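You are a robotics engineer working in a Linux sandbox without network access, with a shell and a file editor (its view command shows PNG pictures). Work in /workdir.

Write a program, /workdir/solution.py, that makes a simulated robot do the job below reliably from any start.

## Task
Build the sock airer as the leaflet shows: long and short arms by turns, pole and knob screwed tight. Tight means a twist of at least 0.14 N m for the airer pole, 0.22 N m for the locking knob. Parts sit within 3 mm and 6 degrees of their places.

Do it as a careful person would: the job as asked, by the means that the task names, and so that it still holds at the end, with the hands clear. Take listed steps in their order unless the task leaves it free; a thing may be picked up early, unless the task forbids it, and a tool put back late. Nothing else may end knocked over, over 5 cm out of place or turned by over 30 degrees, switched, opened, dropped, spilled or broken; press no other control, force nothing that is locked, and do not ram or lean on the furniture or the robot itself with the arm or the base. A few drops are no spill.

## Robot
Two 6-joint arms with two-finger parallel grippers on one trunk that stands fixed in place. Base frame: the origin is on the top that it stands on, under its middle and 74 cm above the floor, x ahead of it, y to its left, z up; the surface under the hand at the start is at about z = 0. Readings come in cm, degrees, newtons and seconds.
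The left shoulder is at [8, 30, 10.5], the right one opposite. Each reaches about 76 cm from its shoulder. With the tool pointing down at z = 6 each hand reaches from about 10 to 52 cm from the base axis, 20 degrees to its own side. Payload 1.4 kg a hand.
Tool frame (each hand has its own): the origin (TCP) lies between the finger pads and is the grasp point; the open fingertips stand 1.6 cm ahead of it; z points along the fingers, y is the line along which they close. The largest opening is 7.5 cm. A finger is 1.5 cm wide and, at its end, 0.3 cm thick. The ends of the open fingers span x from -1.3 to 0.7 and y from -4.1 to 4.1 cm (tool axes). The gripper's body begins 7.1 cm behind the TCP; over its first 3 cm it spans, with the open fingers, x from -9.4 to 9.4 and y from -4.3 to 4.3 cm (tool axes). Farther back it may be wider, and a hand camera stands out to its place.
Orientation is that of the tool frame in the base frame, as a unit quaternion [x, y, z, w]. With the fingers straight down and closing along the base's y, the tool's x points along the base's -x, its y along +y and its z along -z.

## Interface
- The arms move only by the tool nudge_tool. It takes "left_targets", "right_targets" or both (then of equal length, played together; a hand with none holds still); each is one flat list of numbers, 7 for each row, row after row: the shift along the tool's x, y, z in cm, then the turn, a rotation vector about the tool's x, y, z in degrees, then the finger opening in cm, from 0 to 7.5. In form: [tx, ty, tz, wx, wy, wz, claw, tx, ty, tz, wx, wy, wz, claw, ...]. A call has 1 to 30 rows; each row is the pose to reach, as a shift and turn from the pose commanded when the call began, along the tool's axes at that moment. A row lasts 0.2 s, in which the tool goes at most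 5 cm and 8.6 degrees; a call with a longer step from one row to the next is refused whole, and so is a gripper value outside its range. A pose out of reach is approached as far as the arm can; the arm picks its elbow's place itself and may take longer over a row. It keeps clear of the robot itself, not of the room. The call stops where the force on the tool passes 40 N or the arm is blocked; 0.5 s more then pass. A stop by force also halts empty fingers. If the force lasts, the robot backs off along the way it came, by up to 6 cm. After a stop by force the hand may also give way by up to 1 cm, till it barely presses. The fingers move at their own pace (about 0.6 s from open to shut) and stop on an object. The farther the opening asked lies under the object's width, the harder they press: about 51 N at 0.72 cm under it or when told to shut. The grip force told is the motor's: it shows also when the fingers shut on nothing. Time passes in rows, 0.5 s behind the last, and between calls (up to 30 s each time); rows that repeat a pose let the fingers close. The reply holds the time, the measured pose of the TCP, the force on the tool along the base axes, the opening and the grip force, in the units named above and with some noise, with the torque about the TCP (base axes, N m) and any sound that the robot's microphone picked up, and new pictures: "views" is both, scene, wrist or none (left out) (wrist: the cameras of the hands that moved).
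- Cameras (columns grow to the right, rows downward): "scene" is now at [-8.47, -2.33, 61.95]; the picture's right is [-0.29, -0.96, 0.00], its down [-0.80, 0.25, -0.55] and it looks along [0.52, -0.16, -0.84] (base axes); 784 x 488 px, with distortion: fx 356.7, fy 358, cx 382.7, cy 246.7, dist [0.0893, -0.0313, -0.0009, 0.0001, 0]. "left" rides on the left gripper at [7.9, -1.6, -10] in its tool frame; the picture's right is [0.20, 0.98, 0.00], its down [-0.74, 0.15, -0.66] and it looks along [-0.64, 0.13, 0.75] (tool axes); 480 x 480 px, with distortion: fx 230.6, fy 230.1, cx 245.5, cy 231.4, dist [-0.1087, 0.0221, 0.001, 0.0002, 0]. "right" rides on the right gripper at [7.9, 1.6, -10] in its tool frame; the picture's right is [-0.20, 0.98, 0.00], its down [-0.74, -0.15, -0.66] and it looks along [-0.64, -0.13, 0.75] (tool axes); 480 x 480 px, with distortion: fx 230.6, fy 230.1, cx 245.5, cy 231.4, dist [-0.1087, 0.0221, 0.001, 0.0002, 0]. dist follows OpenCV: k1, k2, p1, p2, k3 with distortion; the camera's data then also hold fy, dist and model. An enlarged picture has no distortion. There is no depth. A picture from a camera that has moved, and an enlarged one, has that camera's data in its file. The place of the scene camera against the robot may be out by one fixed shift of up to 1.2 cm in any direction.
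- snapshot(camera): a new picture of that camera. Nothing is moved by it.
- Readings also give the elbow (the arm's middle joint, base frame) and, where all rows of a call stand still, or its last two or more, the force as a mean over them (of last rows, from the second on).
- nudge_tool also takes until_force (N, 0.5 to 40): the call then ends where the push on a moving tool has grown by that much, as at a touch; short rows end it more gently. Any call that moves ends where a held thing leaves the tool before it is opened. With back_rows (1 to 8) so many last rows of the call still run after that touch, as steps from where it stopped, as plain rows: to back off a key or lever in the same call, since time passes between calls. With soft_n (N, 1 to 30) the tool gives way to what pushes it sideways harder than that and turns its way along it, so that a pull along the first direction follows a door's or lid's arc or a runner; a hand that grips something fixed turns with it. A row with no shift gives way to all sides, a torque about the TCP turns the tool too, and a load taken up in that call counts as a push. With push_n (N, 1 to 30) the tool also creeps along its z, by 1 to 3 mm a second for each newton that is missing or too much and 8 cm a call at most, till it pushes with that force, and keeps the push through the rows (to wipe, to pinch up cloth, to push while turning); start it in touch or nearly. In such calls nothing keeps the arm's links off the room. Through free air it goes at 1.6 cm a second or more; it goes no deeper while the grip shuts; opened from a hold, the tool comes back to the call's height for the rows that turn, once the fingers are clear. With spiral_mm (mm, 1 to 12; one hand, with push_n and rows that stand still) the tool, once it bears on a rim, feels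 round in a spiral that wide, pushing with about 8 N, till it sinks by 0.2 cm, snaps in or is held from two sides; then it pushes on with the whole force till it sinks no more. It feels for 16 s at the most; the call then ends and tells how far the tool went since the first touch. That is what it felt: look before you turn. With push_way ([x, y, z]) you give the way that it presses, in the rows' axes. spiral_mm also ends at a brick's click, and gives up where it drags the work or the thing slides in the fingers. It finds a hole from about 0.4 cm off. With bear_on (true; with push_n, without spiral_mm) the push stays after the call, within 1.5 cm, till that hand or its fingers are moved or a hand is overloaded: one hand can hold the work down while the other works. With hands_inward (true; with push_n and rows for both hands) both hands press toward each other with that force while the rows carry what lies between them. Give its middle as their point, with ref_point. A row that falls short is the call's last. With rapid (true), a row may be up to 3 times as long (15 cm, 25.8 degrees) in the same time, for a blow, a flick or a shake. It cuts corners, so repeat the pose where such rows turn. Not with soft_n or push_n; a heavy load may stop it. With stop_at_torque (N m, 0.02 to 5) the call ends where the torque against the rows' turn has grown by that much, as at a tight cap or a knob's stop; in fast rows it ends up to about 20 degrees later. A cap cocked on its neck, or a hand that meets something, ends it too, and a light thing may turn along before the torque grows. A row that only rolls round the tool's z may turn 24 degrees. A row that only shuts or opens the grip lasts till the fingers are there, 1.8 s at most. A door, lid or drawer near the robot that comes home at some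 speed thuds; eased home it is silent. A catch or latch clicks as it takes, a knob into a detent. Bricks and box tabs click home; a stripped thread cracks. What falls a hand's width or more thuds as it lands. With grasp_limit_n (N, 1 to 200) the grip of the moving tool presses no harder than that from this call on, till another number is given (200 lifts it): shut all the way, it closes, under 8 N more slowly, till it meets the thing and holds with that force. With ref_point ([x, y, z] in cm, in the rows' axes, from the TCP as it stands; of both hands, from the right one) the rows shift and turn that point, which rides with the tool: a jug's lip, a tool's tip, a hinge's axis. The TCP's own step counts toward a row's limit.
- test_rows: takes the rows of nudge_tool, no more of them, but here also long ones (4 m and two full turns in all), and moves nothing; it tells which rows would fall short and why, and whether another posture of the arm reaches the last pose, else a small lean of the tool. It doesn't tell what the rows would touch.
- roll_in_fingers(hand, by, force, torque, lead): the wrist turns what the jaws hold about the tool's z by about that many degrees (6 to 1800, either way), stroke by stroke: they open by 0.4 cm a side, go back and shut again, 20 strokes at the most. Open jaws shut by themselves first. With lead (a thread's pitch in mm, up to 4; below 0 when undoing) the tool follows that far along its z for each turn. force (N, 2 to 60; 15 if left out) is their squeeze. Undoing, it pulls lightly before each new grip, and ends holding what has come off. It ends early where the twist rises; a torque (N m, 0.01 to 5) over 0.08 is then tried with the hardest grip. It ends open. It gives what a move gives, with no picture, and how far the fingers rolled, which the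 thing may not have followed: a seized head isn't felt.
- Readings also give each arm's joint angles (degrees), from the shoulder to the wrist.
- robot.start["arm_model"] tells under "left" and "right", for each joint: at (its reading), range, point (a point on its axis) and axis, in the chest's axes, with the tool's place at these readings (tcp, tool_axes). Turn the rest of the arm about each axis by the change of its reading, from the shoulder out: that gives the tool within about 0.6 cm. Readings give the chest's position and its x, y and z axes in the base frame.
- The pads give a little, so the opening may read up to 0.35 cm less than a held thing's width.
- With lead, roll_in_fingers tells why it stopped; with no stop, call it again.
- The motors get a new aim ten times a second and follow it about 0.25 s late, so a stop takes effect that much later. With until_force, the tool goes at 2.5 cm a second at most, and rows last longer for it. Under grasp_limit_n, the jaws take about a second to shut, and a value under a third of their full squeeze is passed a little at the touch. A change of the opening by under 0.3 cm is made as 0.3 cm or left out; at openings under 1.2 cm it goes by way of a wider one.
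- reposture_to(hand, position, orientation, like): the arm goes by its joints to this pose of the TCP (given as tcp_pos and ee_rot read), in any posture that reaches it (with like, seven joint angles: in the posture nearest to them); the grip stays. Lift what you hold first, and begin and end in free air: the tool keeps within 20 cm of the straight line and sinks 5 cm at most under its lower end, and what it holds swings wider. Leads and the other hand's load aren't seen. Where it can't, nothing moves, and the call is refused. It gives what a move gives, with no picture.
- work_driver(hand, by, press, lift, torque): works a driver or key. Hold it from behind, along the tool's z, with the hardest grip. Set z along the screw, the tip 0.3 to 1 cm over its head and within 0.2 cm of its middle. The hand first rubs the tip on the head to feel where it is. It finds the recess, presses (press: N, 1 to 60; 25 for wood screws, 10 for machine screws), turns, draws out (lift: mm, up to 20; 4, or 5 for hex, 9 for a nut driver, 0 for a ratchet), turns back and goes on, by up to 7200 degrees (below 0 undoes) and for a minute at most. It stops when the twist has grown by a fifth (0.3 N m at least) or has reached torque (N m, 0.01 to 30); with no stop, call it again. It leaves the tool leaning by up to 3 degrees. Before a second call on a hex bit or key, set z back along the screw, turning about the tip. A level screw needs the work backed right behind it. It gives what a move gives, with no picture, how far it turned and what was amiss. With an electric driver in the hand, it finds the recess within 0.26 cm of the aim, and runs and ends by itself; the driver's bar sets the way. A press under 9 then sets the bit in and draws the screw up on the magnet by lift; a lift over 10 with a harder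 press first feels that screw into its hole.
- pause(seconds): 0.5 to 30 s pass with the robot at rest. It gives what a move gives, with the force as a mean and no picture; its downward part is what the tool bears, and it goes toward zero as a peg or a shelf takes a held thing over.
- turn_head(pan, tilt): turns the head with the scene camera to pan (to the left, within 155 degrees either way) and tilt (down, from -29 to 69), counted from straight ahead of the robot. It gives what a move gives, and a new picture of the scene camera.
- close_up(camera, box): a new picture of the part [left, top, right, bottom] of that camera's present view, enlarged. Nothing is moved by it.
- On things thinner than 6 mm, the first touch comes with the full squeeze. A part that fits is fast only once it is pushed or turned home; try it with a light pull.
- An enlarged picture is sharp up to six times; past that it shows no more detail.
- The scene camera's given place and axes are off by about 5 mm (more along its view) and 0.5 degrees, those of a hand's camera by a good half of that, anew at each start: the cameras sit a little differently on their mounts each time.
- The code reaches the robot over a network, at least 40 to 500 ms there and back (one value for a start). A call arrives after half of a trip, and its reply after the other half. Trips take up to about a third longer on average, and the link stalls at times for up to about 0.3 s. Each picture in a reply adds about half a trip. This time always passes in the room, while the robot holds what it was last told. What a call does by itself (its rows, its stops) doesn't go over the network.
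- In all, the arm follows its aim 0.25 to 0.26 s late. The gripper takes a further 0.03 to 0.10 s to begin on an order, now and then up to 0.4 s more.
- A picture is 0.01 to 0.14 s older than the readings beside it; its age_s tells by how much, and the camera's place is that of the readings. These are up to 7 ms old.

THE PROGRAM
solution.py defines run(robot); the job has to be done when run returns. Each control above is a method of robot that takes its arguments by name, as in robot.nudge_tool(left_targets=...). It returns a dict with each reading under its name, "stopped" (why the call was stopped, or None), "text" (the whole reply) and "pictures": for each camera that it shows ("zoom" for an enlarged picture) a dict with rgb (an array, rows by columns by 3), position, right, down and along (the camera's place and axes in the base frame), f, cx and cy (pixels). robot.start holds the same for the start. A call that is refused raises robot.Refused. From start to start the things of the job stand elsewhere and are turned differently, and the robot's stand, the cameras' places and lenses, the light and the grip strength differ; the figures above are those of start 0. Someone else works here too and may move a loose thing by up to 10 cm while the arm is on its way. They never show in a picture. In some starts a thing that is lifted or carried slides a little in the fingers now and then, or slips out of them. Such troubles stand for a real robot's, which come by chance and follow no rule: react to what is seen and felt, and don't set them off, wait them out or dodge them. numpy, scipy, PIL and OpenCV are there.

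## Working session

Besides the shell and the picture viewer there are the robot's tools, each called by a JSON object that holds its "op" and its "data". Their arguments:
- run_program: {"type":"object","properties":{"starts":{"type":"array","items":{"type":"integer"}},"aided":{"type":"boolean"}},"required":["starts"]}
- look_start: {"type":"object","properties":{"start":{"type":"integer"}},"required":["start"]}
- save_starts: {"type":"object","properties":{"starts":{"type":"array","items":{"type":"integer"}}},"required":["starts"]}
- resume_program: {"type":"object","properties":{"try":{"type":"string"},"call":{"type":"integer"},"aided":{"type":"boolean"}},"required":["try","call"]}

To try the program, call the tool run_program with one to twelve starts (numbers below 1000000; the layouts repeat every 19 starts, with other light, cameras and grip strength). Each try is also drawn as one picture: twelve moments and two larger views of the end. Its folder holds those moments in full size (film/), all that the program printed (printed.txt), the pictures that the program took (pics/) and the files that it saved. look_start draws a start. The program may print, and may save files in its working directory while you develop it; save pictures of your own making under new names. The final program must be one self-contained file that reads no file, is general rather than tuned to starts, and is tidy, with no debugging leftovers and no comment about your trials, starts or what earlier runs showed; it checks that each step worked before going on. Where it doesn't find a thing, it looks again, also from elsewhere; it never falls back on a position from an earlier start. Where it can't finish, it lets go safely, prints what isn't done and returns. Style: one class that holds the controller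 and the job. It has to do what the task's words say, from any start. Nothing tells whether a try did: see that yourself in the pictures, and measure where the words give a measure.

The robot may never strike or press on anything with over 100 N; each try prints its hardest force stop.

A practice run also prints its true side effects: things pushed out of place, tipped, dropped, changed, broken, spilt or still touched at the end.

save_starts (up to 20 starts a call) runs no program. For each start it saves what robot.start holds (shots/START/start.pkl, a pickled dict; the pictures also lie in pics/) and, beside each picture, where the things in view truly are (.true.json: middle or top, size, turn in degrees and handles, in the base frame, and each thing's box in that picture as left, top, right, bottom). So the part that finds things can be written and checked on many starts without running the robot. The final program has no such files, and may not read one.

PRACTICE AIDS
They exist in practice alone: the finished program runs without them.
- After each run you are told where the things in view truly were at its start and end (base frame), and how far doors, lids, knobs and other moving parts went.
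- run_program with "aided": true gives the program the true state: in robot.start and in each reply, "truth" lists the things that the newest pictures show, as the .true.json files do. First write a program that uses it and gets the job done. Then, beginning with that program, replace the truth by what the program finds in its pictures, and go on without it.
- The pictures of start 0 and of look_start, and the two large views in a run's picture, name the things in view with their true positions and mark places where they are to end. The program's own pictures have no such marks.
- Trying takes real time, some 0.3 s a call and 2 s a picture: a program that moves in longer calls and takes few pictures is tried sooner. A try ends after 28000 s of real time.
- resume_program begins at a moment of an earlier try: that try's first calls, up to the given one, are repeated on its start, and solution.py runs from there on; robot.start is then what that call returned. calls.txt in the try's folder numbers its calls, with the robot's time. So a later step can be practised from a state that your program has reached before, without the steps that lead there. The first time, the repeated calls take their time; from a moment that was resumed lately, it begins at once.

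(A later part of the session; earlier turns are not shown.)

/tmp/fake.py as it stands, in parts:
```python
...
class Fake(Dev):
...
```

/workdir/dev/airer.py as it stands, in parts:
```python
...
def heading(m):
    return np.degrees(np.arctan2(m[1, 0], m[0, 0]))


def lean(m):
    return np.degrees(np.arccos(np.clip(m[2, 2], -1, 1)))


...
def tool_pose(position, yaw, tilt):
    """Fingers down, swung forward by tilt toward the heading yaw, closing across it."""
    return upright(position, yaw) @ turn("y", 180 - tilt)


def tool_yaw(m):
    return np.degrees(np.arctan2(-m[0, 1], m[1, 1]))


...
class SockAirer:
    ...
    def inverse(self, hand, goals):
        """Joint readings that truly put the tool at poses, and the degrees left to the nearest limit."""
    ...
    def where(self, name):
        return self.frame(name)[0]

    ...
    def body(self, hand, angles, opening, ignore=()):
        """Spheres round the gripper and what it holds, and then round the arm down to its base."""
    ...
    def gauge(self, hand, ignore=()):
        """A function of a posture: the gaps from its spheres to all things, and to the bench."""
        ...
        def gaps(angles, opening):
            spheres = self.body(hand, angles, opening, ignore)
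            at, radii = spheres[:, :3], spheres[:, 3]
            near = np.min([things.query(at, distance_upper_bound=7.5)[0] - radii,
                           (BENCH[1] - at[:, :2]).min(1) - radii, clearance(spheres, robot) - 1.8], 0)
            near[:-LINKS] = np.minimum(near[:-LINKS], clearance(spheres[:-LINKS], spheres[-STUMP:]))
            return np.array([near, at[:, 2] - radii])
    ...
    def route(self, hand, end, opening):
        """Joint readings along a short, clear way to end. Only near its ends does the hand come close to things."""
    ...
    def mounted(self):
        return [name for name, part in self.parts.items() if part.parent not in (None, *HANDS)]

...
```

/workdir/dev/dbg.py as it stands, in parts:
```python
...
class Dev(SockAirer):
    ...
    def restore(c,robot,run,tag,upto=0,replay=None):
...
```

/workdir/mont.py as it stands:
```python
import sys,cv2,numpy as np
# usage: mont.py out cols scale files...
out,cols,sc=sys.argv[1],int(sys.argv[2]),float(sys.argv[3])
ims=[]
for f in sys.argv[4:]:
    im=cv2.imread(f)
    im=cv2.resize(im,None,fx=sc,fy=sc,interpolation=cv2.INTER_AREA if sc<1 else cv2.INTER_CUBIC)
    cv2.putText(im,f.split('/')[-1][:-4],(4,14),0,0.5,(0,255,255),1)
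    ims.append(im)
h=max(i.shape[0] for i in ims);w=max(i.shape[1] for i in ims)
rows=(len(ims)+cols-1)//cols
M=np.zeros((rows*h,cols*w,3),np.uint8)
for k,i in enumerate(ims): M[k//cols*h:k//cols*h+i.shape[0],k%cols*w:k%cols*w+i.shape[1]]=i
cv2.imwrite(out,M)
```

```bash
cd /workdir; for s in 114 115 117; do echo "=== $s"; grep -n -B9 -A22 -m1 "PRINT.*\(Setback\|isn't where\)" runs/023_start$s/dev.txt | cut -c1-190; done
```

```text
=== 114
388-[514] fit scene x6.0 long3:0.60 hub:0.81 pole:0.74 long1:1.00 long2:0.73 long4:1.00 short1:0.89 short2:0.89 short3:0.96 short4:0.14 sur 7.5
389-[514] watch long 3 off [ 0.01 -0.01  3.57] [ 0.3  4.7 -0. ] sd 0.02 F[-3.4, -1.7, 0.1] Tz 0.03 o0.83 g36.9 
390-[522] crept long 3 off [0.08 0.   2.96] [ 0.1  0.  -0. ] sd 0.05 F[-0.6, -0.1, 3.5] Tz 0.02 o0.83 g36.8 
391-[524] fit right x1.5 long3:0.42 hub:0.87 pole:0.68 long1:0.92 long2:0.97 long4:0.98 short1:0.97 short2:0.91 short3:0.99 short4:0.37 sur 6.0
392-[525] fit scene x6.0 long3:0.33 hub:0.81 pole:0.74 long1:1.00 long2:0.66 long4:0.94 short1:0.86 short2:0.93 short3:0.85 short4:0.13 sur 3.9
393-[525] watch long 3 off [0.14 0.   2.67] [-0.2 -1.8 -0.6] sd 0.04 F[2.2, 0.7, 10.1] Tz 0.02 o0.83 g36.5 
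394-[527] fit right x1.6 long3:0.34 hub:0.36 pole:0.54 long1:0.50 long2:0.39 long4:0.67 short1:0.90 short2:0.46 short3:0.53 short4:0.31 sur 12.1
395-[528] fit scene x6.0 long3:0.36 hub:0.78 pole:0.77 long1:1.00 long2:0.70 long4:0.91 short1:0.98 short2:0.95 short3:0.76 short4:0.24 sur 6.0
396-[528] watch long 3 off [ 0.66 -0.05  1.08] [ 0.1 -3.6 -0.3] sd 0.12 F[-5.0, -2.2, 32.5] Tz -0.05 o0.83 g36.9 
397:PRINT Setback: the long 3 and its place don't look as they should.
398-== RECOVER the long 3 and its place don't look as they should
399-== checkpoint rec528 call 528 t=739.8
400-[532] fit right x2.3 long3:0.29 sur 1.5
401-[533] fit right x2.0 long3:0.69 sur 1.9
402-[534] fit right x1.6 long3:0.77 sur 1.7
403-[534] held long 3 right dev [ 0.35 -0.12  0.65] [  1.2 -17.3   1. ] sd 0.04 F[-4.4, -1.6, -0.5] Tz -0.02 o0.83 g37.1 
404-[536] fit scene x6.0 foot:0.98 sur 0.2
405-[539] fit scene x6.1 long1:0.91 sur 1.6
406-   tint long 1 0.80
407-[540] fit scene x6.1 long2:0.97 sur 1.2
408-   tint long 2 0.86
409-[541] fit scene x6.0 long4:0.91 sur 1.4
410-   tint long 4 0.82
411-[542] fit scene x6.1 short1:0.98 sur 1.4
412-   tint short 1 0.84
413-[543] fit scene x6.0 short2:0.87 sur 0.8
414-   tint short 2 1.00
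415-[544] fit scene x6.0 short3:0.39 sur 2.3
416-[545] fit scene x6.0 short3:0.21 sur 2.2
417-[546] fit scene x6.0 short4:0.86 sur 1.0
418-   tint short 4 0.85
419-[547] fit scene x6.1 cover:0.93 sur 0.3
=== 115
336-[427] fit right x2.3 short3:0.80 hub:0.74 pole:0.64 long1:0.96 long2:0.82 long4:0.98 short1:1.00 short2:0.98 short4:0.93 sur 4.5
337-[428] fit scene x6.1 short3:0.86 hub:0.73 pole:0.69 long1:0.86 long2:0.88 long4:0.96 short1:0.97 short2:0.97 short4:0.65 sur 3.6
338-[428] watch short 3 off [-0.05  0.01  0.04] [ 0.6  2.1 -0. ] sd 0.02 F[2.8, 0.8, 2.8] Tz 0.13 o2.61 g0.1 
339-[434] fit right x2.3 short3:0.87 hub:0.68 pole:0.65 long1:0.96 long2:0.90 long4:0.96 short1:0.93 short2:0.95 short4:0.93 sur 6.0
340-[435] fit scene x6.0 short3:0.92 hub:0.78 pole:0.69 long1:0.77 long2:0.96 long4:0.93 short1:0.99 short2:0.99 short4:0.94 sur 5.3
341-[435] watch short 3 off [-0.06  0.01  0.05] [0.1 2.1 0.1] sd 0.01 F[-3.8, -0.3, -3.5] Tz -0.04 o2.61 g0.1 
342--- pick long 3 right from None mid [ 40.5 -21.7  18.6] lean 2 low 17.0 x [ 0.93 -0.37 -0.04] hold [ 4.5  0.  -0.1] tilt 30 proper
343-[437] fit right x3.1 long3:0.45 sur 1.8
344-[438] fit right x2.5 long3:0.28 sur 2.0
345:PRINT The long 3 isn't where it was seen.
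346--- identify long 3 right: None
347--- identify long 3 scene: None
348--- identify long 3 scene: None
349--- identify long 3 scene: None
350--- identify long 3 scene: None
351--- identify long 3 scene: None
352--- identify long 3 scene: None
353--- identify long 3 scene: None
354--- identify long 3 right: None
355--- identify long 3 right: None
356--- identify long 3 scene: None
357--- identify long 3 scene: None
358--- identify long 3 left: None
359--- identify long 3 left: None
360--- identify long 3 right: None
361--- identify long 3 right: None
362--- identify long 3 scene: None
363--- identify long 3 scene: None
364--- identify long 3 left: None
365--- identify long 3 left: None
366-PRINT Setback: the long 3 is nowhere to be seen.
367-== RECOVER the long 3 is nowhere to be seen
=== 117
325-[414] watch short 3 off [-0.03  0.06  0.05] [1.  1.6 0.3] sd 0.02 F[-4.5, -2.2, -4.9] Tz 0.0 o2.61 g0.2 
326-[420] fit right x2.2 short3:0.69 hub:0.67 pole:0.65 long2:0.87 long3:0.97 long4:0.97 short1:0.95 short2:0.82 short4:0.94 sur 5.7
327-[421] fit scene x6.1 short3:0.96 hub:0.78 pole:0.67 long2:0.96 long3:0.77 long4:0.93 short1:0.99 short2:0.97 sur 7.0
328-[421] watch short 3 off [-0.03  0.02  0.06] [ 0.   1.8 -0. ] sd 0.01 F[-0.6, 1.0, -2.5] Tz -0.02 o2.61 g0.1 
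329--- pick long 1 right from None mid [ 41.9 -21.6  19.1] lean 3 low 16.9 x [ 0.94 -0.35  0.05] hold [ 4.5  0.  -0.1] tilt 30 proper
330-[423] fit right x3.0 long1:0.62 sur 3.3
331-[424] fit right x2.3 long1:0.30 sur 1.2
332-[426] fit right x2.5 long1:0.41 sur 3.3
333-[427] fit right x1.9 long1:0.00 sur 1.3
334:PRINT The long 1 isn't where it was seen.
335--- identify long 1 right: None
336--- identify long 1 scene: None
337--- identify long 1 scene: None
338--- identify long 1 scene: None
339--- identify long 1 scene: None
340--- identify long 1 scene: None
341--- identify long 1 scene: None
342--- identify long 1 scene: None
343--- identify long 1 right: None
344--- identify long 1 right: None
345--- identify long 1 scene: None
346--- identify long 1 scene: None
347--- identify long 1 left: None
348--- identify long 1 left: None
349--- identify long 1 right: None
350--- identify long 1 right: None
351--- identify long 1 scene: None
352--- identify long 1 scene: None
353--- identify long 1 left: None
354--- identify long 1 left: None
355-PRINT Setback: the long 1 is nowhere to be seen.
356-== RECOVER the long 1 is nowhere to be seen
```

```bash
cd /workdir; for s in 114 115 117; do echo "=== $s"; awk '/fit scene.*foot:/{c++; if(c>=2&&!d){f=1}} f{print; n++} n>26{exit}' runs/023_start$s/dev.txt | head -0; grep -n "tint" runs/023_start$s/dev.txt | head -1; L=$(grep -n "tint" runs/023_start$s/dev.txt | head -1 | cut -d: -f1); sed -n "$((L-6)),$((L+24))p" runs/023_start$s/dev.txt | cut -c1-170; done; echo; for d in runs/023_*; do echo -n "${d: -3}: "; L=$(grep -n "tint" $d/dev.txt | head -1 | cut -d: -f1); [ -n "$L" ] && sed -n "$((L-2)),$((L+20))p" $d/dev.txt | grep -o "\(long\|short\)[0-9]:[0-9.]* sur\|tint .*" | sed 's/ sur//;s/tint [a-z]* [0-9] /t/' | tr '\n' ' ' | cut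 -c1-220; echo; done
```

```text
=== 114
318:   tint long 1 0.82
[427] fit right x2.5 short2:0.91 hub:0.80 pole:0.60 long1:0.85 long2:1.00 long3:0.97 long4:0.97 short1:1.00 short3:0.98 short4:0.93 sur 6.1
[428] fit scene x6.1 short2:0.77 hub:0.78 pole:0.75 long1:0.90 long2:0.74 long3:0.90 long4:0.98 short1:0.93 short3:0.92 short4:0.81 sur 5.3
[428] watch short 2 off [-0.08 -0.01  0.03] [0.3 1.6 0.3] sd 0.02 F[-0.4, -1.2, -3.4] Tz 0.04 o2.62 g0.1 
PRINT The short 2 is fitted.
[430] fit scene x6.0 foot:0.99 sur 0.3
[433] fit scene x6.0 long1:0.89 sur 0.9
   tint long 1 0.82
[434] fit scene x6.0 long2:0.99 sur 0.8
   tint long 2 0.75
[435] fit scene x6.0 long3:0.99 sur 1.7
   tint long 3 0.65
[436] fit scene x5.4 long4:0.93 sur 0.8
   tint long 4 0.90
[437] fit scene x6.0 short1:0.95 sur 1.1
   tint short 1 0.91
[438] fit scene x6.1 short2:0.90 sur 0.4
   tint short 2 0.93
[439] fit scene x6.1 short3:0.93 sur 0.6
   tint short 3 0.85
[440] fit scene x6.1 short4:0.94 sur 0.6
   tint short 4 0.93
[441] fit scene x6.1 cover:0.94 sur 0.4
[442] fit scene x6.1 knob:1.00 sur 0.2
== checkpoint long 3 call 443 t=610.7
[445] fit right x2.3 short2:0.79 hub:0.82 pole:0.66 long1:0.89 long2:1.00 long4:0.97 short1:1.00 short3:0.98 short4:0.89 sur 4.3
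[446] fit scene x6.0 short2:0.82 hub:0.77 pole:0.74 long1:0.85 long2:0.84 long4:0.98 short1:0.92 short3:0.90 short4:0.70 sur 3.5
[446] watch short 2 off [-0.05  0.04  0.05] [ 1.   2.1 -0. ] sd 0.02 F[3.6, 0.9, 2.1] Tz -0.02 o2.62 g0.1 
[452] fit right x2.3 short2:0.99 hub:0.69 pole:0.63 long1:0.87 long2:0.94 long4:0.97 short1:0.95 short3:1.00 short4:1.00 sur 5.7
[453] fit scene x6.0 short2:0.95 hub:0.83 pole:0.73 long1:0.93 long2:0.74 long4:0.97 short1:0.94 short3:0.96 short4:0.88 sur 4.8
[453] watch short 2 off [-0.04 -0.03  0.06] [-0.8  2.1 -0. ] sd 0.01 F[-0.2, 1.1, -2.1] Tz -0.04 o2.62 g0.1 
-- pick long 3 right from None mid [ 40.1 -21.6  18.6] lean 2 low 17.0 x [ 0.93 -0.37 -0.04] hold [ 4.5  0.  -0.1] tilt 30 proper
=== 115
318:   tint long 1 0.77
[409] fit right x2.5 short3:0.80 hub:0.77 pole:0.60 long1:0.96 long2:0.85 long3:0.94 long4:0.99 short1:0.96 short2:0.97 short4:0.99 sur 5.8
[410] fit scene x6.1 short3:0.81 hub:0.74 pole:0.72 long1:0.78 long2:0.88 long3:0.88 long4:0.94 short1:0.95 short2:0.97 short4:0.73 sur 5.3
[410] watch short 3 off [-0.04 -0.01  0.01] [0.3 1.8 0.1] sd 0.02 F[3.8, 1.1, 3.6] Tz 0.03 o2.61 g0.1 
PRINT The short 3 is fitted.
[412] fit scene x5.8 foot:0.98 sur 0.3
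[415] fit scene x6.0 long1:0.96 sur 1.0
   tint long 1 0.77
[416] fit scene x6.0 long2:0.91 sur 0.9
   tint long 2 0.82
[417] fit scene x5.8 long3:0.95 sur 1.6
   tint long 3 0.61
[418] fit scene x4.9 long4:0.90 sur 1.1
   tint long 4 0.89
[419] fit scene x6.0 short1:0.94 sur 1.2
   tint short 1 0.93
[420] fit scene x6.1 short2:0.93 sur 0.6
   tint short 2 0.85
[421] fit scene x6.0 short3:0.92 sur 0.5
   tint short 3 0.94
[422] fit scene x6.0 short4:0.90 sur 0.8
   tint short 4 0.95
[423] fit scene x6.1 cover:0.86 sur 0.5
[424] fit scene x6.1 knob:0.99 sur 0.6
== checkpoint long 3 call 425 t=733.8
[427] fit right x2.3 short3:0.80 hub:0.74 pole:0.64 long1:0.96 long2:0.82 long4:0.98 short1:1.00 short2:0.98 short4:0.93 sur 4.5
[428] fit scene x6.1 short3:0.86 hub:0.73 pole:0.69 long1:0.86 long2:0.88 long4:0.96 short1:0.97 short2:0.97 short4:0.65 sur 3.6
[428] watch short 3 off [-0.05  0.01  0.04] [ 0.6  2.1 -0. ] sd 0.02 F[2.8, 0.8, 2.8] Tz 0.13 o2.61 g0.1 
[434] fit right x2.3 short3:0.87 hub:0.68 pole:0.65 long1:0.96 long2:0.90 long4:0.96 short1:0.93 short2:0.95 short4:0.93 sur 6.0
[435] fit scene x6.0 short3:0.92 hub:0.78 pole:0.69 long1:0.77 long2:0.96 long4:0.93 short1:0.99 short2:0.99 short4:0.94 sur 5.3
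[435] watch short 3 off [-0.06  0.01  0.05] [0.1 2.1 0.1] sd 0.01 F[-3.8, -0.3, -3.5] Tz -0.04 o2.61 g0.1 
-- pick long 3 right from None mid [ 40.5 -21.7  18.6] lean 2 low 17.0 x [ 0.93 -0.37 -0.04] hold [ 4.5  0.  -0.1] tilt 30 proper
=== 117
305:   tint long 1 0.56
[395] fit right x2.4 short3:0.79 hub:0.78 pole:0.60 long1:0.95 long2:0.83 long3:0.94 long4:0.99 short1:1.00 short2:0.97 short4:0.99 sur 6.4
[396] fit scene x6.0 short3:0.77 hub:0.74 pole:0.72 long1:0.86 long2:0.85 long3:0.76 long4:0.96 short1:0.94 short2:0.91 short4:0.76 sur 6.4
[396] watch short 3 off [-0.05  0.01  0.03] [0.4 1.2 0.3] sd 0.02 F[-0.4, -0.5, -3.0] Tz 0.04 o2.61 g0.0 
PRINT The short 3 is fitted.
[398] fit scene x6.0 foot:0.98 sur 0.2
[401] fit scene x6.0 long1:0.88 sur 3.9
   tint long 1 0.56
[402] fit scene x6.0 long2:0.89 sur 0.8
   tint long 2 0.82
[403] fit scene x6.1 long3:0.95 sur 0.6
   tint long 3 0.76
[404] fit scene x5.4 long4:0.91 sur 1.0
   tint long 4 0.87
[405] fit scene x6.0 short1:0.96 sur 1.1
   tint short 1 0.91
[406] fit scene x6.0 short2:0.92 sur 0.9
   tint short 2 0.84
[407] fit scene x6.0 short3:0.89 sur 0.5
   tint short 3 0.93
[408] fit scene x6.0 short4:0.96 sur 0.6
   tint short 4 0.95
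[409] fit scene x6.0 cover:0.87 sur 0.6
[410] fit scene x6.1 knob:0.94 sur 0.6
== checkpoint long 1 call 411 t=584.3
[413] fit right x2.2 short3:0.77 hub:0.76 pole:0.63 long2:0.91 long3:0.98 long4:1.00 short1:0.99 short2:0.98 short4:0.94 sur 4.8
[414] fit scene x6.0 short3:0.82 hub:0.79 pole:0.71 long2:0.91 long3:0.88 long4:0.98 short1:0.96 short2:0.89 short4:0.68 sur 5.7
[414] watch short 3 off [-0.03  0.06  0.05] [1.  1.6 0.3] sd 0.02 F[-4.5, -2.2, -4.9] Tz 0.0 o2.61 g0.2 
[420] fit right x2.2 short3:0.69 hub:0.67 pole:0.65 long2:0.87 long3:0.97 long4:0.97 short1:0.95 short2:0.82 short4:0.94 sur 5.7
[421] fit scene x6.1 short3:0.96 hub:0.78 pole:0.67 long2:0.96 long3:0.77 long4:0.93 short1:0.99 short2:0.97 sur 7.0
[421] watch short 3 off [-0.03  0.02  0.06] [ 0.   1.8 -0. ] sd 0.01 F[-0.6, 1.0, -2.5] Tz -0.02 o2.61 g0.1 
-- pick long 1 right from None mid [ 41.9 -21.6  19.1] lean 3 low 16.9 x [ 0.94 -0.35  0.05] hold [ 4.5  0.  -0.1] tilt 30 proper

112: long1:0.97 t0.65 long2:0.90 t0.82 long3:0.98 t0.78 long4:0.96 t0.91 short1:0.95 t0.89 short2:0.94 t0.79 short3:0.97 t0.93 short4:0.89 t0.93 

113: long1:0.91 t0.67 long2:0.93 t0.81 long3:0.97 t0.78 long4:0.91 t0.87 short1:0.97 t0.91 short2:0.92 t0.85 short3:0.93 t0.93 short4:0.94 t0.91 

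114: long1:0.89 t0.82 long2:0.99 t0.75 long3:0.99 t0.65 long4:0.93 t0.90 short1:0.95 t0.91 short2:0.90 t0.93 short3:0.93 t0.85 short4:0.94 t0.93 short4:0.89 short4:0.70 

115: long1:0.96 t0.77 long2:0.91 t0.82 long3:0.95 t0.61 long4:0.90 t0.89 short1:0.94 t0.93 short2:0.93 t0.85 short3:0.92 t0.94 short4:0.90 t0.95 short4:0.93 short4:0.65 

116: long1:0.97 t0.80 long2:0.90 t0.83 long3:0.96 t0.68 long4:0.93 t0.85 short1:0.97 t0.93 short2:0.92 t0.85 short3:0.93 t0.95 short4:0.90 t0.95 

117: long1:0.88 t0.56 long2:0.89 t0.82 long3:0.95 t0.76 long4:0.91 t0.87 short1:0.96 t0.91 short2:0.92 t0.84 short3:0.89 t0.93 short4:0.96 t0.95 short4:0.94 short4:0.68 

118: long1:0.94 t0.82 long2:0.90 t0.69 long3:0.98 t0.79 long4:0.93 t0.95 short1:0.93 t0.92 short2:0.92 t0.88 short3:0.91 t0.93 short4:0.84 t0.94 

119: 
123: long1:0.94 t0.82 long2:0.97 t0.68 long3:0.99 t0.80 long4:0.96 t0.86 short1:0.90 t0.82 short2:0.90 t0.91 short3:0.96 t0.92 short4:0.92 t0.93 

126: long1:0.94 t0.83 long2:0.67 long2:0.62 t0.63 long3:0.97 t0.77 long4:0.85 t0.84 short1:0.95 t0.91 short2:0.94 t0.92 short3:0.93 t0.84 short4:0.92 t0.92 

127: long1:0.91 t0.82 long2:0.97 t0.66 long3:0.97 t0.76 long4:0.93 t0.92 short1:0.91 t0.89 short2:0.94 t0.94 short3:0.95 t0.82 short4:0.92 t0.90 

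130: long1:0.94 t0.70 long2:0.94 t0.80 long3:0.99 t0.78 long4:0.98 t0.88 short1:0.99 t0.89 short2:0.96 t0.93 short3:0.95 t0.93 short4:0.94 t0.80 
```

```bash
cd /workdir; sed -n 342,389p runs/023_start114/dev.txt | cut -c1-175; cd runs/023_start114/ov; python /workdir/mont.py /workdir/pics/m.png 3 0.8 0511.jpg 0513.jpg 0514.jpg 0525.jpg 0527.jpg 0528.jpg
```

```text
-- pick long 3 right from None mid [ 40.1 -21.6  18.6] lean 2 low 17.0 x [ 0.93 -0.37 -0.04] hold [ 4.5  0.  -0.1] tilt 30 proper
[455] fit right x3.2 long3:0.59 sur 1.9
[456] fit right x2.5 long3:0.83 sur 1.7
[458] fit right x2.5 long3:0.55 sur 3.3
[459] fit right x1.9 long3:0.64 sur 1.4
[460] at long 3 right dev [ 0.01  0.01 -0.09] [-0.2 -0.1  0.1] sd 0.17 F[0.5, 0.7, 2.6] Tz 0.01 o2.62 g0.1 
[461] shut long 3 right dev [-0.22  0.01  0.06] [-0.2 -0.3  0.4] sd 0.17 F[0.1, 0.2, 0.7] Tz -0.01 o0.83 g36.8 
[463] fit right x2.2 long3:0.51 sur 2.8
[464] fit right x1.9 long3:0.86 sur 3.9
[464] held long 3 right dev [ 1.66 -0.04 -1.08] [0.1 6.1 0.1] sd 0.06 F[-0.1, -1.0, -2.3] Tz 0.06 o0.83 g36.9 
[466] fit right x2.6 long3:0.67 sur 2.3
[467] fit right x2.3 long3:0.79 sur 2.5
[468] fit right x1.9 long3:0.82 sur 1.6
[468] held long 3 right dev [ 1.86  0.06 -1.56] [ 0.6  2.1 -1.1] sd 0.07 F[-1.6, -0.9, 1.3] Tz -0.05 o0.83 g36.6 
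-- pick long 3 left from right mid [37.7  4.4 27.8] lean 92 low 26.2 x [ 0.95  0.28 -0.15] hold [ 8.2 -0.  -1.7] tilt 180 
[471] fit left x2.0 long3:0.67 sur 3.4
[472] fit left x1.7 long3:0.59 sur 2.1
[474] fit left x1.7 long3:0.79 sur 1.6
[475] fit left x1.5 long3:0.78 sur 0.6
[476] at long 3 left dev [0.06 0.02 0.01] [0.1 0.1 0.3] sd 0.17 F[-3.7, 0.6, -0.8] Tz -0.02 o2.62 g0.1 
[477] shut long 3 left dev [-0.02  0.08  0.  ] [-0.  0.  0.] sd 0.18 F[-4.7, 0.8, -0.7] Tz -0.02 o0.8 g38.3 
[480] fit left x1.4 long3:0.88 sur 1.6
[480] held long 3 left dev [-0.06  0.   -0.09] [-0.3  0.1 -0.1] sd 0.11 F[-5.1, 0.6, 0.3] Tz -0.04 o0.8 g38.2 
[484] fit left x1.4 long3:0.87 sur 1.5
[484] held long 3 left dev [-0.06 -0.   -0.11] [-0.3  0.4 -0.2] sd 0.12 F[-3.0, 1.1, -1.7] Tz 0.04 o0.8 g38.2 
-- pick long 3 right from left mid [37.2  3.6 27.9] lean 90 low 26.5 x [ 0.96  0.24 -0.14] hold [ 4.5  0.  -0.1] tilt 30 proper
[487] fit right x2.9 long3:0.62 sur 4.5
[488] fit right x2.4 long3:0.69 sur 2.5
[490] fit right x2.5 long3:0.62 sur 2.9
[491] fit right x2.0 long3:0.66 sur 0.7
[493] at long 3 right dev [-0.07 -0.02 -0.05] [-0.  -0.1  0.1] sd 0.08 F[-5.4, -2.1, -2.0] Tz -0.06 o2.62 g0.1 
[494] shut long 3 right dev [-0.06  0.13  0.01] [-0.2 -0.  -1. ] sd 0.08 F[-1.1, -0.1, 0.8] Tz -0.04 o0.83 g37.5 
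[497] fit right x2.3 long3:0.82 sur 3.9
[497] held long 3 right dev [0.19 0.04 0.31] [-0.3  5.3 -0.1] sd 0.05 F[-0.8, -0.9, 0.2] Tz 0.01 o0.83 g37.2 
[500] fit right x2.2 long3:0.86 sur 2.3
[500] held long 3 right dev [0.2  0.02 0.42] [-0.3  7.3 -0.2] sd 0.05 F[1.8, 1.6, 3.0] Tz 0.02 o0.83 g37.5 
[501] fit right x1.6 long3:0.88 hub:0.73 pole:0.71 long1:0.95 long2:0.95 long4:0.94 short1:0.98 short2:0.90 short3:0.95 short4:0.28 sur 3.6
[501] watch long 3 off [-0.12  0.54  4.56] [ 0.7 -1.5  0.2] sd 0.03 F[1.8, 1.6, 3.0] Tz 0.02 o0.83 g37.5 
[503] fit right x1.7 long3:0.91 hub:0.75 pole:0.74 long1:0.91 long2:0.95 long4:0.97 short1:0.97 short2:0.90 short3:1.00 short4:0.32 sur 4.1
[504] fit scene x6.0 long3:0.83 hub:0.79 pole:0.75 long1:0.97 long2:0.70 long4:0.94 short1:0.88 short2:0.95 short3:0.96 short4:0.11 sur 3.4
[504] watch long 3 off [-0.17 -0.14  3.6 ] [-0.2 -0.  -0.3] sd 0.01 F[-0.5, 0.8, 1.0] Tz -0.03 o0.83 g37.0 
[508] crept long 3 off [-0.01 -0.03  3.03] [-0.2  0.1 -0. ] sd 0.03 F[3.4, 0.7, 7.8] Tz 0.01 o0.83 g37.5 
[510] fit right x1.6 long3:0.51 hub:0.81 pole:0.70 long1:0.93 long2:0.93 long4:0.95 short1:1.00 short2:0.92 short3:0.99 short4:0.27 sur 4.5
[511] fit scene x6.1 long3:0.46 hub:0.84 pole:0.82 long1:0.97 long2:0.59 long4:0.94 short1:0.86 short2:0.95 short3:1.00 short4:0.19 sur 3.8
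[511] watch long 3 off [ 0.05 -0.14  2.71] [-0.6  0.1 -0. ] sd 0.02 F[3.8, 1.1, 9.1] Tz -0.02 o0.83 g36.8 
[513] fit right x1.6 long3:0.41 hub:0.78 pole:0.64 long1:0.90 long2:0.94 long4:1.00 short1:0.97 short2:0.91 short3:0.99 short4:0.37 sur 5.9
[514] fit scene x6.0 long3:0.60 hub:0.81 pole:0.74 long1:1.00 long2:0.73 long4:1.00 short1:0.89 short2:0.89 short3:0.96 short4:0.14 sur 7.5
[514] watch long 3 off [ 0.01 -0.01  3.57] [ 0.3  4.7 -0. ] sd 0.02 F[-3.4, -1.7, 0.1] Tz 0.03 o0.83 g36.9 
```

View /workdir/pics/m.png

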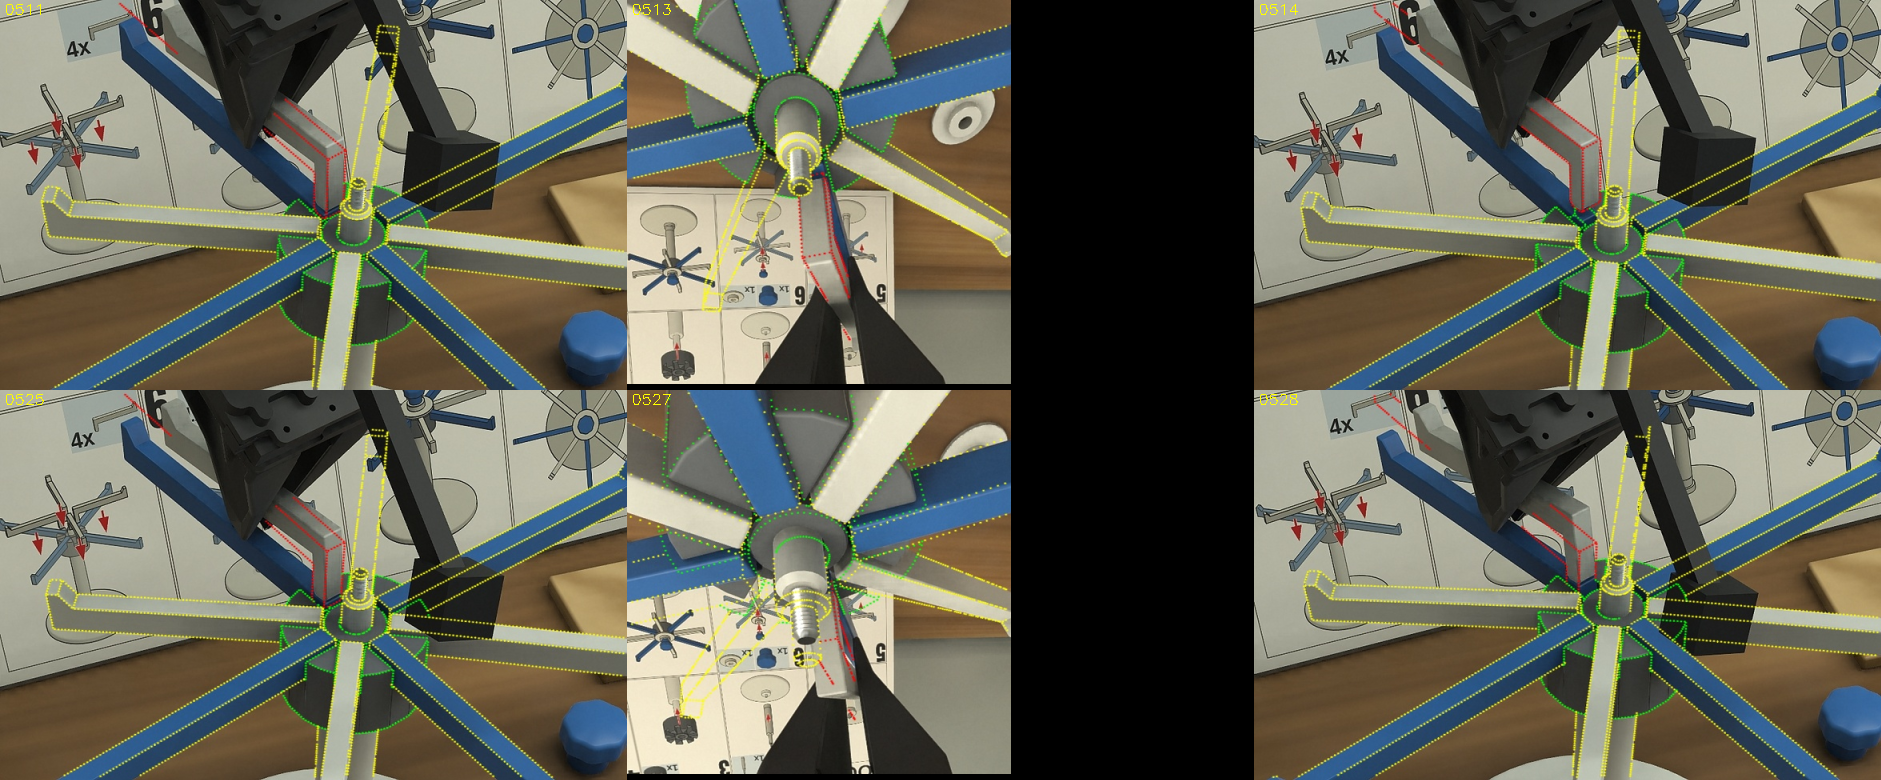

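```bash
cd /workdir; for s in 118 119 127; do echo "=== $s"; grep -v "tint\|fit scene x.* [a-z0-9]*:[0-9.]* sur" runs/023_start$s/dev.txt | grep -B5 -A6 "PRINT.*Setback" | cut -c1-170 | head -$([ $s = 127 ] && echo 75 || echo 22); done
```

```text
=== 118
[394] watch short 3 off [-0.08 -0.03 -0.02] [0.2 1.4 0.3] sd 0.02 F[-1.8, -0.8, -3.6] Tz 0.03 o2.62 g0.0 
PRINT The short 3 is fitted.
== checkpoint cover call 410 t=652.1
-- pick cover right from None mid [32.9 26.4  0.6] lean 0 low -0.0 x [ 1. -0.  0.] hold [-0.5 -0.3  2.1] tilt 40 proper
[414] fit right x4.7 cover:0.88 sur 1.0
PRINT Setback: the right arm fell short.
== RECOVER the right arm fell short
== checkpoint rec415 call 415 t=680.2
   TRUE hub cover [32.6, 26.0, 0.7] 126.0 0 [0.0, 1.3]
   missing [] done 10
== checkpoint cover call 434 t=697.1
-- pick cover left from None mid [32.9 26.4  0.6] lean 0 low 0.0 x [ 1. -0.  0.] hold [-0.2  0.   2.3] tilt 10 
=== 119
[321] fit right x2.6 short2:0.87 hub:0.88 pole:0.59 long1:1.00 long2:0.99 long3:0.87 long4:0.96 short1:0.97 sur 4.3
[322] watch short 2 off [-0.03 -0.04  0.14] [-1.9 -0.4  0.8] sd 0.04 F[1.4, -0.9, -1.9] Tz 0.04 o2.62 g0.0 
PRINT The short 2 is fitted.
== checkpoint short 3 call 322 t=457.9
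-- pick short 3 right from None mid [ 22.8 -53.8   3. ] lean 0 low 1.1 x [ 1.   -0.01 -0.  ] hold [ 4.5  0.  -0.1] tilt 30 proper
PRINT Setback: there is no clear way for the right hand.
== RECOVER there is no clear way for the right hand
== checkpoint rec322 call 322 t=457.9
PRINT Setback: there is no clear way for the right hand.
== RECOVER there is no clear way for the right hand
== checkpoint rec324 call 324 t=464.9
PRINT Setback: there is no clear way for the right hand.
== RECOVER there is no clear way for the right hand
== checkpoint rec326 call 326 t=470.3
PRINT Setback: there is no clear way for the right hand.
== RECOVER there is no clear way for the right hand
== checkpoint rec328 call 328 t=475.5
PRINT Setback: there is no clear way for the right hand.
== RECOVER there is no clear way for the right hand
== checkpoint rec330 call 330 t=480.5
PRINT Setback: there is no clear way for the right hand.
== RECOVER there is no clear way for the right hand
=== 127
-- pick hub right from None mid [23.8 26.9  1.6] lean 0 low 0.0 x [ 0.99 -0.12 -0.  ] hold [-0.  -0.4  2.3] tilt 35 proper
[118] fit right x4.5 hub:0.88 sur 2.4
[120] fit right x3.7 hub:0.81 sur 3.2
[123] at hub right dev [0.16 0.01 0.07] [0.1 0.3 0.2] sd 0.12 F[0.6, 0.3, -1.9] Tz 0.05 o7.48 g0.2 
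[124] shut hub right dev [-0.04  0.06 -0.2 ] [-0.1  0.3  0.2] sd 0.12 F[-0.5, -0.2, -0.6] Tz 0.01 o5.68 g32.3 
PRINT Setback: the right arm fell short.
== RECOVER the right arm fell short
== checkpoint rec125 call 125 t=246.7
[126] fit right x3.0 hub:0.80 sur 2.6
[126] held hub right dev [ 0.12 -0.01  0.04] [-0.1  0.1  0.2] sd 0.08 F[-2.9, -6.2, -2.0] Tz 0.03 o5.68 g32.8 
PRINT Setback: the right arm fell short.
== RECOVER the right arm fell short
== checkpoint rec127 call 127 t=255.8
[128] fit right x2.9 hub:0.85 sur 0.3
[128] held hub right dev [ 0.13 -0.01  0.05] [-0.1  0.1  0.2] sd 0.08 F[-0.9, -1.5, -2.3] Tz 0.02 o5.68 g31.9 
   TRUE airer hub [-11.3, -66.0, 16.0] -24.0 15 [13.7, 18.3]
   TRUE hub cover [41.8, -3.2, 0.7] -14.0 0 [0.0, 1.3]
--
PRINT The cover is fitted.
== checkpoint knob call 483 t=766.4
-- pick knob right from None mid [ 34.8 -43.7   1.7] lean 69 low 0.1 x [ 0.36 -0.07 -0.93] hold [-0.7  0.2  2.8] tilt 50 
[486] fit right x5.7 knob:0.34 sur 4.8
[487] fit right x4.0 knob:0.89 sur 1.9
PRINT Setback: the knob has to be taken another way.
== RECOVER the knob has to be taken another way
== checkpoint rec487 call 487 t=773.7
   TRUE locking knob [34.0, -43.5, 1.5] 55.0 68 [-1.2, 4.2]
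   missing [] done 11
== checkpoint knob call 499 t=783.4
-- pick knob right from None mid [ 34.5 -43.4   2.2] lean 69 low 0.5 x [ 0.36 -0.11 -0.93] hold [-0.7  0.2  2.8] tilt 50 
[501] fit right x5.7 knob:0.68 sur 5.5
[502] fit right x4.0 knob:0.84 sur 0.9
PRINT Setback: the knob has to be taken another way.
== RECOVER the knob has to be taken another way
== checkpoint rec502 call 502 t=791.3
   TRUE locking knob [34.0, -43.5, 1.5] 55.0 68 [-1.2, 4.2]
   missing [] done 11
== checkpoint knob call 514 t=800.9
-- pick knob right from None mid [ 34.5 -43.4   2.1] lean 69 low 0.5 x [ 0.36 -0.08 -0.93] hold [-0.7  0.2  2.8] tilt 50 
[516] fit right x5.7 knob:0.66 sur 5.4
[517] fit right x4.0 knob:0.82 sur 0.9
PRINT Setback: the knob has to be taken another way.
== RECOVER the knob has to be taken another way
== checkpoint rec517 call 517 t=808.8
   TRUE locking knob [34.0, -43.5, 1.5] 55.0 68 [-1.2, 4.2]
   missing [] done 11
== checkpoint knob call 529 t=818.3
-- pick knob right from None mid [ 34.5 -43.4   2.2] lean 69 low 0.6 x [ 0.35 -0.06 -0.93] hold [-0.7  0.2  2.8] tilt 50 
[531] fit right x5.7 knob:0.78 sur 4.7
[532] fit right x4.0 knob:0.85 sur 1.4
PRINT Setback: the knob has to be taken another way.
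== RECOVER the knob has to be taken another way
== checkpoint rec532 call 532 t=826.2
   TRUE locking knob [34.0, -43.5, 1.5] 55.0 68 [-1.2, 4.2]
   missing [] done 11
== checkpoint knob call 544 t=835.8
-- pick knob right from None mid [ 34.5 -43.4   2.2] lean 69 low 0.6 x [ 0.35 -0.09 -0.93] hold [-0.7  0.2  2.8] tilt 50 
```

```bash
cd /workdir; cat /tmp/calls.py | head -20; python /tmp/calls.py 023_start118 413 416 | cut -c1-420; python /tmp/calls.py 023_start127 125 129 | cut -c1-420; cat > /tmp/box.py <<'EOF'
import sys; sys.path.insert(0,'/tmp')
from fake import *
s=Fake.restore(None,'023_start119','rec322'); h='right'; a=s.arms[h].angles; g=s.gauge(h)(a,2.6)
print(a, s.where(h)[:3,3].round(1), tool_yaw(s.where(h)).round(), (180-lean(s.where(h))).round()); print(g[0].round(1)); print([(n,round(heading(s.where(n)))) for n in s.mounted()])
print(s.body(h,a,2.6)[-19:].round(1))
for j in range(6):
    print(j,[ (d,round(s.gauge(h)(a+d*np.eye(6)[j],2.6)[0][-19:].min(),2),round(s.gauge(h)(a+d*np.eye(6)[j],2.6)[0][:-19].min(),2)) for d in (-10,-5,5,10)])
EOF
python /tmp/box.py
```

```text
import sys; sys.path.insert(0,'/workdir/dev')
import rec,numpy as np
L=rec.load(sys.argv[1]); a,b=int(sys.argv[2]),int(sys.argv[3])
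for n in range(a,b+1):
    if n not in L: continue
    name,kw,r,f=L[n]
    if isinstance(r,str): print(n,name,'REFUSED',r); continue
    if name!='nudge_tool': print(n,name,kw,list(f.values())[0].split('/')[-1] if f else ''); continue
    h='left' if 'left_targets' in kw else 'right'; t=np.array(kw[h+'_targets']).reshape(-1,7)
    print(n,h[0],len(t),'rows',t[-1].round(1).tolist(),{k:v for k,v in kw.items() if 'targets' not in k} or '','tcp',r[h+'_tcp_pos'],'F',r[h+'_contact_force'],'o',r[h+'_opening'],'g',r[h+'_grip_force'],(r['stopped'] or '')[:150],*[l for l in r['text'].split('\n') if 'sound' in l or 'hear' in l])
413 r 23 rows [46.5, 36.4, -23.1, -36.7, -0.3, -39.4, 4.5]  tcp [26.64, 24.57, 10.11] F [-1.7, -7.7, -2.2] o 4.51 g 0.0 
414 close_up {'camera': 'right', 'box': [192, 104, 291, 184]} 0414_zoom.png
415 r 6 rows [0.2, -0.3, 5.3, 0.6, -0.6, 0.1, 4.5]  tcp [26.64, 24.56, 10.11] F [-2.4, -7.0, -0.5] o 4.51 g 0.1 
416 r 1 rows [0.0, 0.0, 0.0, 0.0, 0.0, 0.0, 4.5]  tcp [26.64, 24.56, 10.11] F [-2.4, -7.3, -1.1] o 4.51 g 0.0 
125 r 7 rows [-0.9, 0.1, -5.2, 0.0, 0.1, 0.0, 0.0]  tcp [22.63, 27.0, 3.59] F [-2.9, -6.2, -2.0] o 5.68 g 32.8 
126 close_up {'camera': 'right', 'box': [168, 131, 325, 272]} 0126_zoom.png
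127 r 30 rows [39.2, -44.7, -53.4, 59.9, -12.0, 65.4, 0.0]  tcp [25.9, 25.33, 3.75] F [-0.9, -1.5, -2.3] o 5.68 g 31.9 
128 close_up {'camera': 'right', 'box': [169, 139, 327, 279]} 0128_zoom.png
129 r 30 rows [46.0, -37.5, -46.1, 44.6, 1.0, 85.2, 0.0]  tcp [50.45, -44.73, 14.03] F [8.9, -3.8, 2.1] o 5.68 g 31.9 
[ 23.1 -19.2  95.4  78.7 118.1  69.6] [ 30.3 -24.8  23.7] -46.0 35.0
[ 2.5  2.9  2.6  3.7  2.7  4.3  3.7  5.6  5.  20.8  2.3  2.9  2.5  3.6  2.7  4.2  3.7  5.5  5.  16.8 17.6 20.1 22.6 15.7 18.3 21.  13.8 16.6 19.5 15.6 15.8 16.1 16.6 17.  16.9 34.4 29.4 28.  26.3
 24.4 23.3 22.9 22.9 22.5 22.1 21.8  2.7  1.6  2.1 19.4 17.5 22.3 16.5 10.9]
[('pole', 110), ('hub', 143), ('long 1', -172), ('long 2', 98), ('long 3', 7), ('long 4', -82), ('short 1', -127), ('short 2', -36)]
[[ 28.7 -20.3  41.1   3.2]
 [ 23.1 -22.6  46.8   4.2]
 [ 19.  -24.3  44.4   4.3]
 [ 14.9 -26.   42.    4.4]
 [ 10.8 -27.7  39.7   4.4]
 [  6.7 -29.5  37.3   4.5]
 [  2.6 -31.2  34.9   4.6]
 [  2.6 -31.2  34.9   4.6]
 [  3.8 -30.8  31.4   4.6]
 [  5.  -30.3  27.8   4.6]
 [  6.2 -29.8  24.3   4.6]
 [  7.4 -29.4  20.7   4.6]
 [  8.6 -28.9  17.2   4.6]
 [  9.9 -28.5  13.6   4.6]
 [ 11.1 -28.   10.1   4.6]
 [  9.3 -28.8   6.    5.5]
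 [  9.5 -34.8  -0.4   6. ]
 [  9.5 -28.8  -0.4   6. ]
 [  9.5 -22.8  -0.4   6. ]]
0 [(-10, np.float64(1.53), np.float64(2.44)), (-5, np.float64(1.54), np.float64(2.39)), (5, np.float64(1.56), np.float64(0.94)), (10, np.float64(1.57), np.float64(-0.13))]
1 [(-10, np.float64(2.74), np.float64(3.91)), (-5, np.float64(2.18), np.float64(2.89)), (5, np.float64(0.92), np.float64(0.8)), (10, np.float64(0.29), np.float64(-0.35))]
2 [(-10, np.float64(1.55), np.float64(5.71)), (-5, np.float64(1.55), np.float64(3.71)), (5, np.float64(1.55), np.float64(-0.06)), (10, np.float64(1.55), np.float64(-0.74))]
3 [(-10, np.float64(1.55), np.float64(3.59)), (-5, np.float64(1.55), np.float64(2.64)), (5, np.float64(1.55), np.float64(1.32)), (10, np.float64(1.55), np.float64(1.7))]
4 [(-10, np.float64(1.55), np.float64(-0.06)), (-5, np.float64(1.55), np.float64(1.05)), (5, np.float64(1.55), np.float64(2.84)), (10, np.float64(1.55), np.float64(3.42))]
5 [(-10, np.float64(1.55), np.float64(2.13)), (-5, np.float64(1.55), np.float64(2.33)), (5, np.float64(1.55), np.float64(2.23)), (10, np.float64(1.55), np.float64(2.02))]
```

```bash
cd /workdir; cat > /tmp/box.py <<'EOF'
import sys; sys.path.insert(0,'/tmp')
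from fake import *
s=Fake.restore(None,'023_start119','rec322'); h='right'; a=s.arms[h].angles; gaps=s.gauge(h)
print(s.arms[h].limits.T, s.now['right_opening'])
end,room=s.inverse(h,tool_pose((-10,-66,17),-114,20)); print(end.round(),room)
for t in np.linspace(0,1,21):
    g=gaps(a+t*(end-a),2.6); print(round(t,2),g[0][:20].min().round(1),g[0][20:-19].min().round(1),g[0][-19:].round(1)[[0,1,7,8,9,10,11,12,13,14,15]])
t=time.time()
try: print(s.route(h,end,2.6).round())
except Setback as e: print(e)
print(time.time()-t)
EOF
python /tmp/box.py; python /tmp/calls.py 023_start119 318 326 | cut -c1-220
```

```text
[[-148.  -88.   20.  -88.    2. -118.]
 [ 173.  118.  175.   88.  178.  118.]] 2.62
[-115.   25.   60.   66.   90.    2.] 21.716920037844048
0.0 2.3 13.8 [34.4 29.4 22.9 22.5 22.1 21.8  2.7  1.6  2.1 19.4 17.5]
0.05 2.4 14.2 [36.2 31.4 22.2 22.  21.7 21.5  2.3  1.3  2.  19.6 17.5]
0.1 2.6 14.7 [34.5 33.5 21.8 21.7 21.5 21.4  1.8  1.   2.  19.8 17.5]
0.15 3.3 4.8 [33.1 35.7 21.7 21.6 21.5 21.4  1.5  0.8  1.9 20.  17.5]
0.2 3.3 4.7 [32.1 37.3 21.9 21.8 21.7 21.6  1.2  0.6  2.  20.2 17.5]
0.25 2.6 5.5 [31.5 36.6 22.3 22.1 22.  21.9  1.   0.6  2.  20.4 17.5]
0.3 3.8 14.9 [31.4 36.2 23.  22.7 22.5 22.3  0.8  0.6  2.1 20.6 17.5]
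0.35 6.3 14.7 [31.7 36.3 23.8 23.4 23.1  2.9  0.9  0.7  2.2 20.8 17.5]
0.4 18.9 14.4 [32.5 36.8 24.8 24.2 23.8 23.4  1.   0.9  2.4 21.  17.5]
0.45 19.3 14.1 [33.9 37.7 25.8 25.1 24.6 24.1  1.3  1.1  2.6 21.1 17.5]
0.5 19.7 13.9 [35.8 39.1 26.9 26.1 25.4 24.7  1.7  1.5  2.8 21.2 17.5]
0.55 20.2 13.7 [38.2 41.  27.9 27.  26.1 25.3  2.2  1.9 22.9 21.3 17.5]
0.6 20.6 13.5 [41.2 43.3 28.9 27.9 26.9 26.   2.8  2.4 23.1 21.3 17.5]
0.65 21.1 13.3 [44.6 46.1 29.9 28.7 27.6 26.5 25.4  2.8 23.2 21.3 17.5]
0.7 21.4 13.1 [48.5 49.3 30.7 29.4 28.2 27.  25.8 24.6 23.3 21.3 17.5]
0.75 21.8 12.9 [52.8 52.8 31.4 30.  28.7 27.4 26.1 24.7 23.4 21.3 17.5]
0.8 22.2 12.8 [57.4 53.1 31.9 30.4 29.  27.7 26.3 24.9 23.5 21.3 17.5]
0.85 22.6 12.8 [61.3 52.9 32.2 30.7 29.3 27.9 26.4 24.9 23.5 21.2 17.5]
0.9 22.9 12.9 [60.7 52.5 32.3 30.8 29.3 27.9 26.4 24.9 23.4 21.1 17.5]
0.95 23.2 12.9 [60.  51.8 32.2 30.7 29.2 27.8 26.3 24.8 23.3 21.  17.5]
1.0 23.3 13.0 [58.9 50.8 31.9 30.4 29.  27.6 26.1 24.6 23.1 20.8 17.5]
there is no clear way for the right hand
3.318558692932129
318 r 15 rows [4.6, -6.7, -3.0, 49.3, -4.7, 83.1, 1.5]  tcp [32.74, -26.16, 20.34] F [-2.7, -1.8, -2.8] o 1.52 g 0.4 
319 r 1 rows [0.0, 0.0, 0.0, 0.0, 0.0, 0.0, 2.6]  tcp [32.71, -26.32, 20.36] F [2.4, 1.2, 2.1] o 2.62 g 0.1 
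320 r 5 rows [0.3, 0.1, -5.4, -5.3, -2.8, 3.1, 2.6]  tcp [30.17, -24.27, 24.73] F [1.4, -0.9, -1.9] o 2.62 g 0.0 
321 close_up {'camera': 'right', 'box': [160, 52, 295, 223]} 0321_zoom.png
322 close_up {'camera': 'scene', 'box': [369, 156, 499, 237]} 0322_zoom.png
323 r 1 rows [0.0, 0.0, 0.0, 0.0, 0.0, 0.0, 2.6]  tcp [30.18, -24.27, 24.73] F [1.9, -1.4, -1.1] o 2.62 g 0.1 
324 r 1 rows [-0.0, -0.0, -0.0, 0.1, 0.0, 0.0, 2.6]  tcp [30.16, -24.29, 24.71] F [1.0, -0.8, 2.4] o 2.62 g 0.1 
325 r 1 rows [0.0, 0.0, 0.0, 0.0, 0.0, 0.0, 2.6]  tcp [30.16, -24.29, 24.71] F [2.5, 0.4, 2.0] o 2.62 g 0.0 
326 r 1 rows [0.0, -0.0, 0.0, -0.0, 0.0, 0.0, 2.6]  tcp [30.16, -24.29, 24.71] F [2.4, -0.3, 2.4] o 2.62 g 0.2 
```

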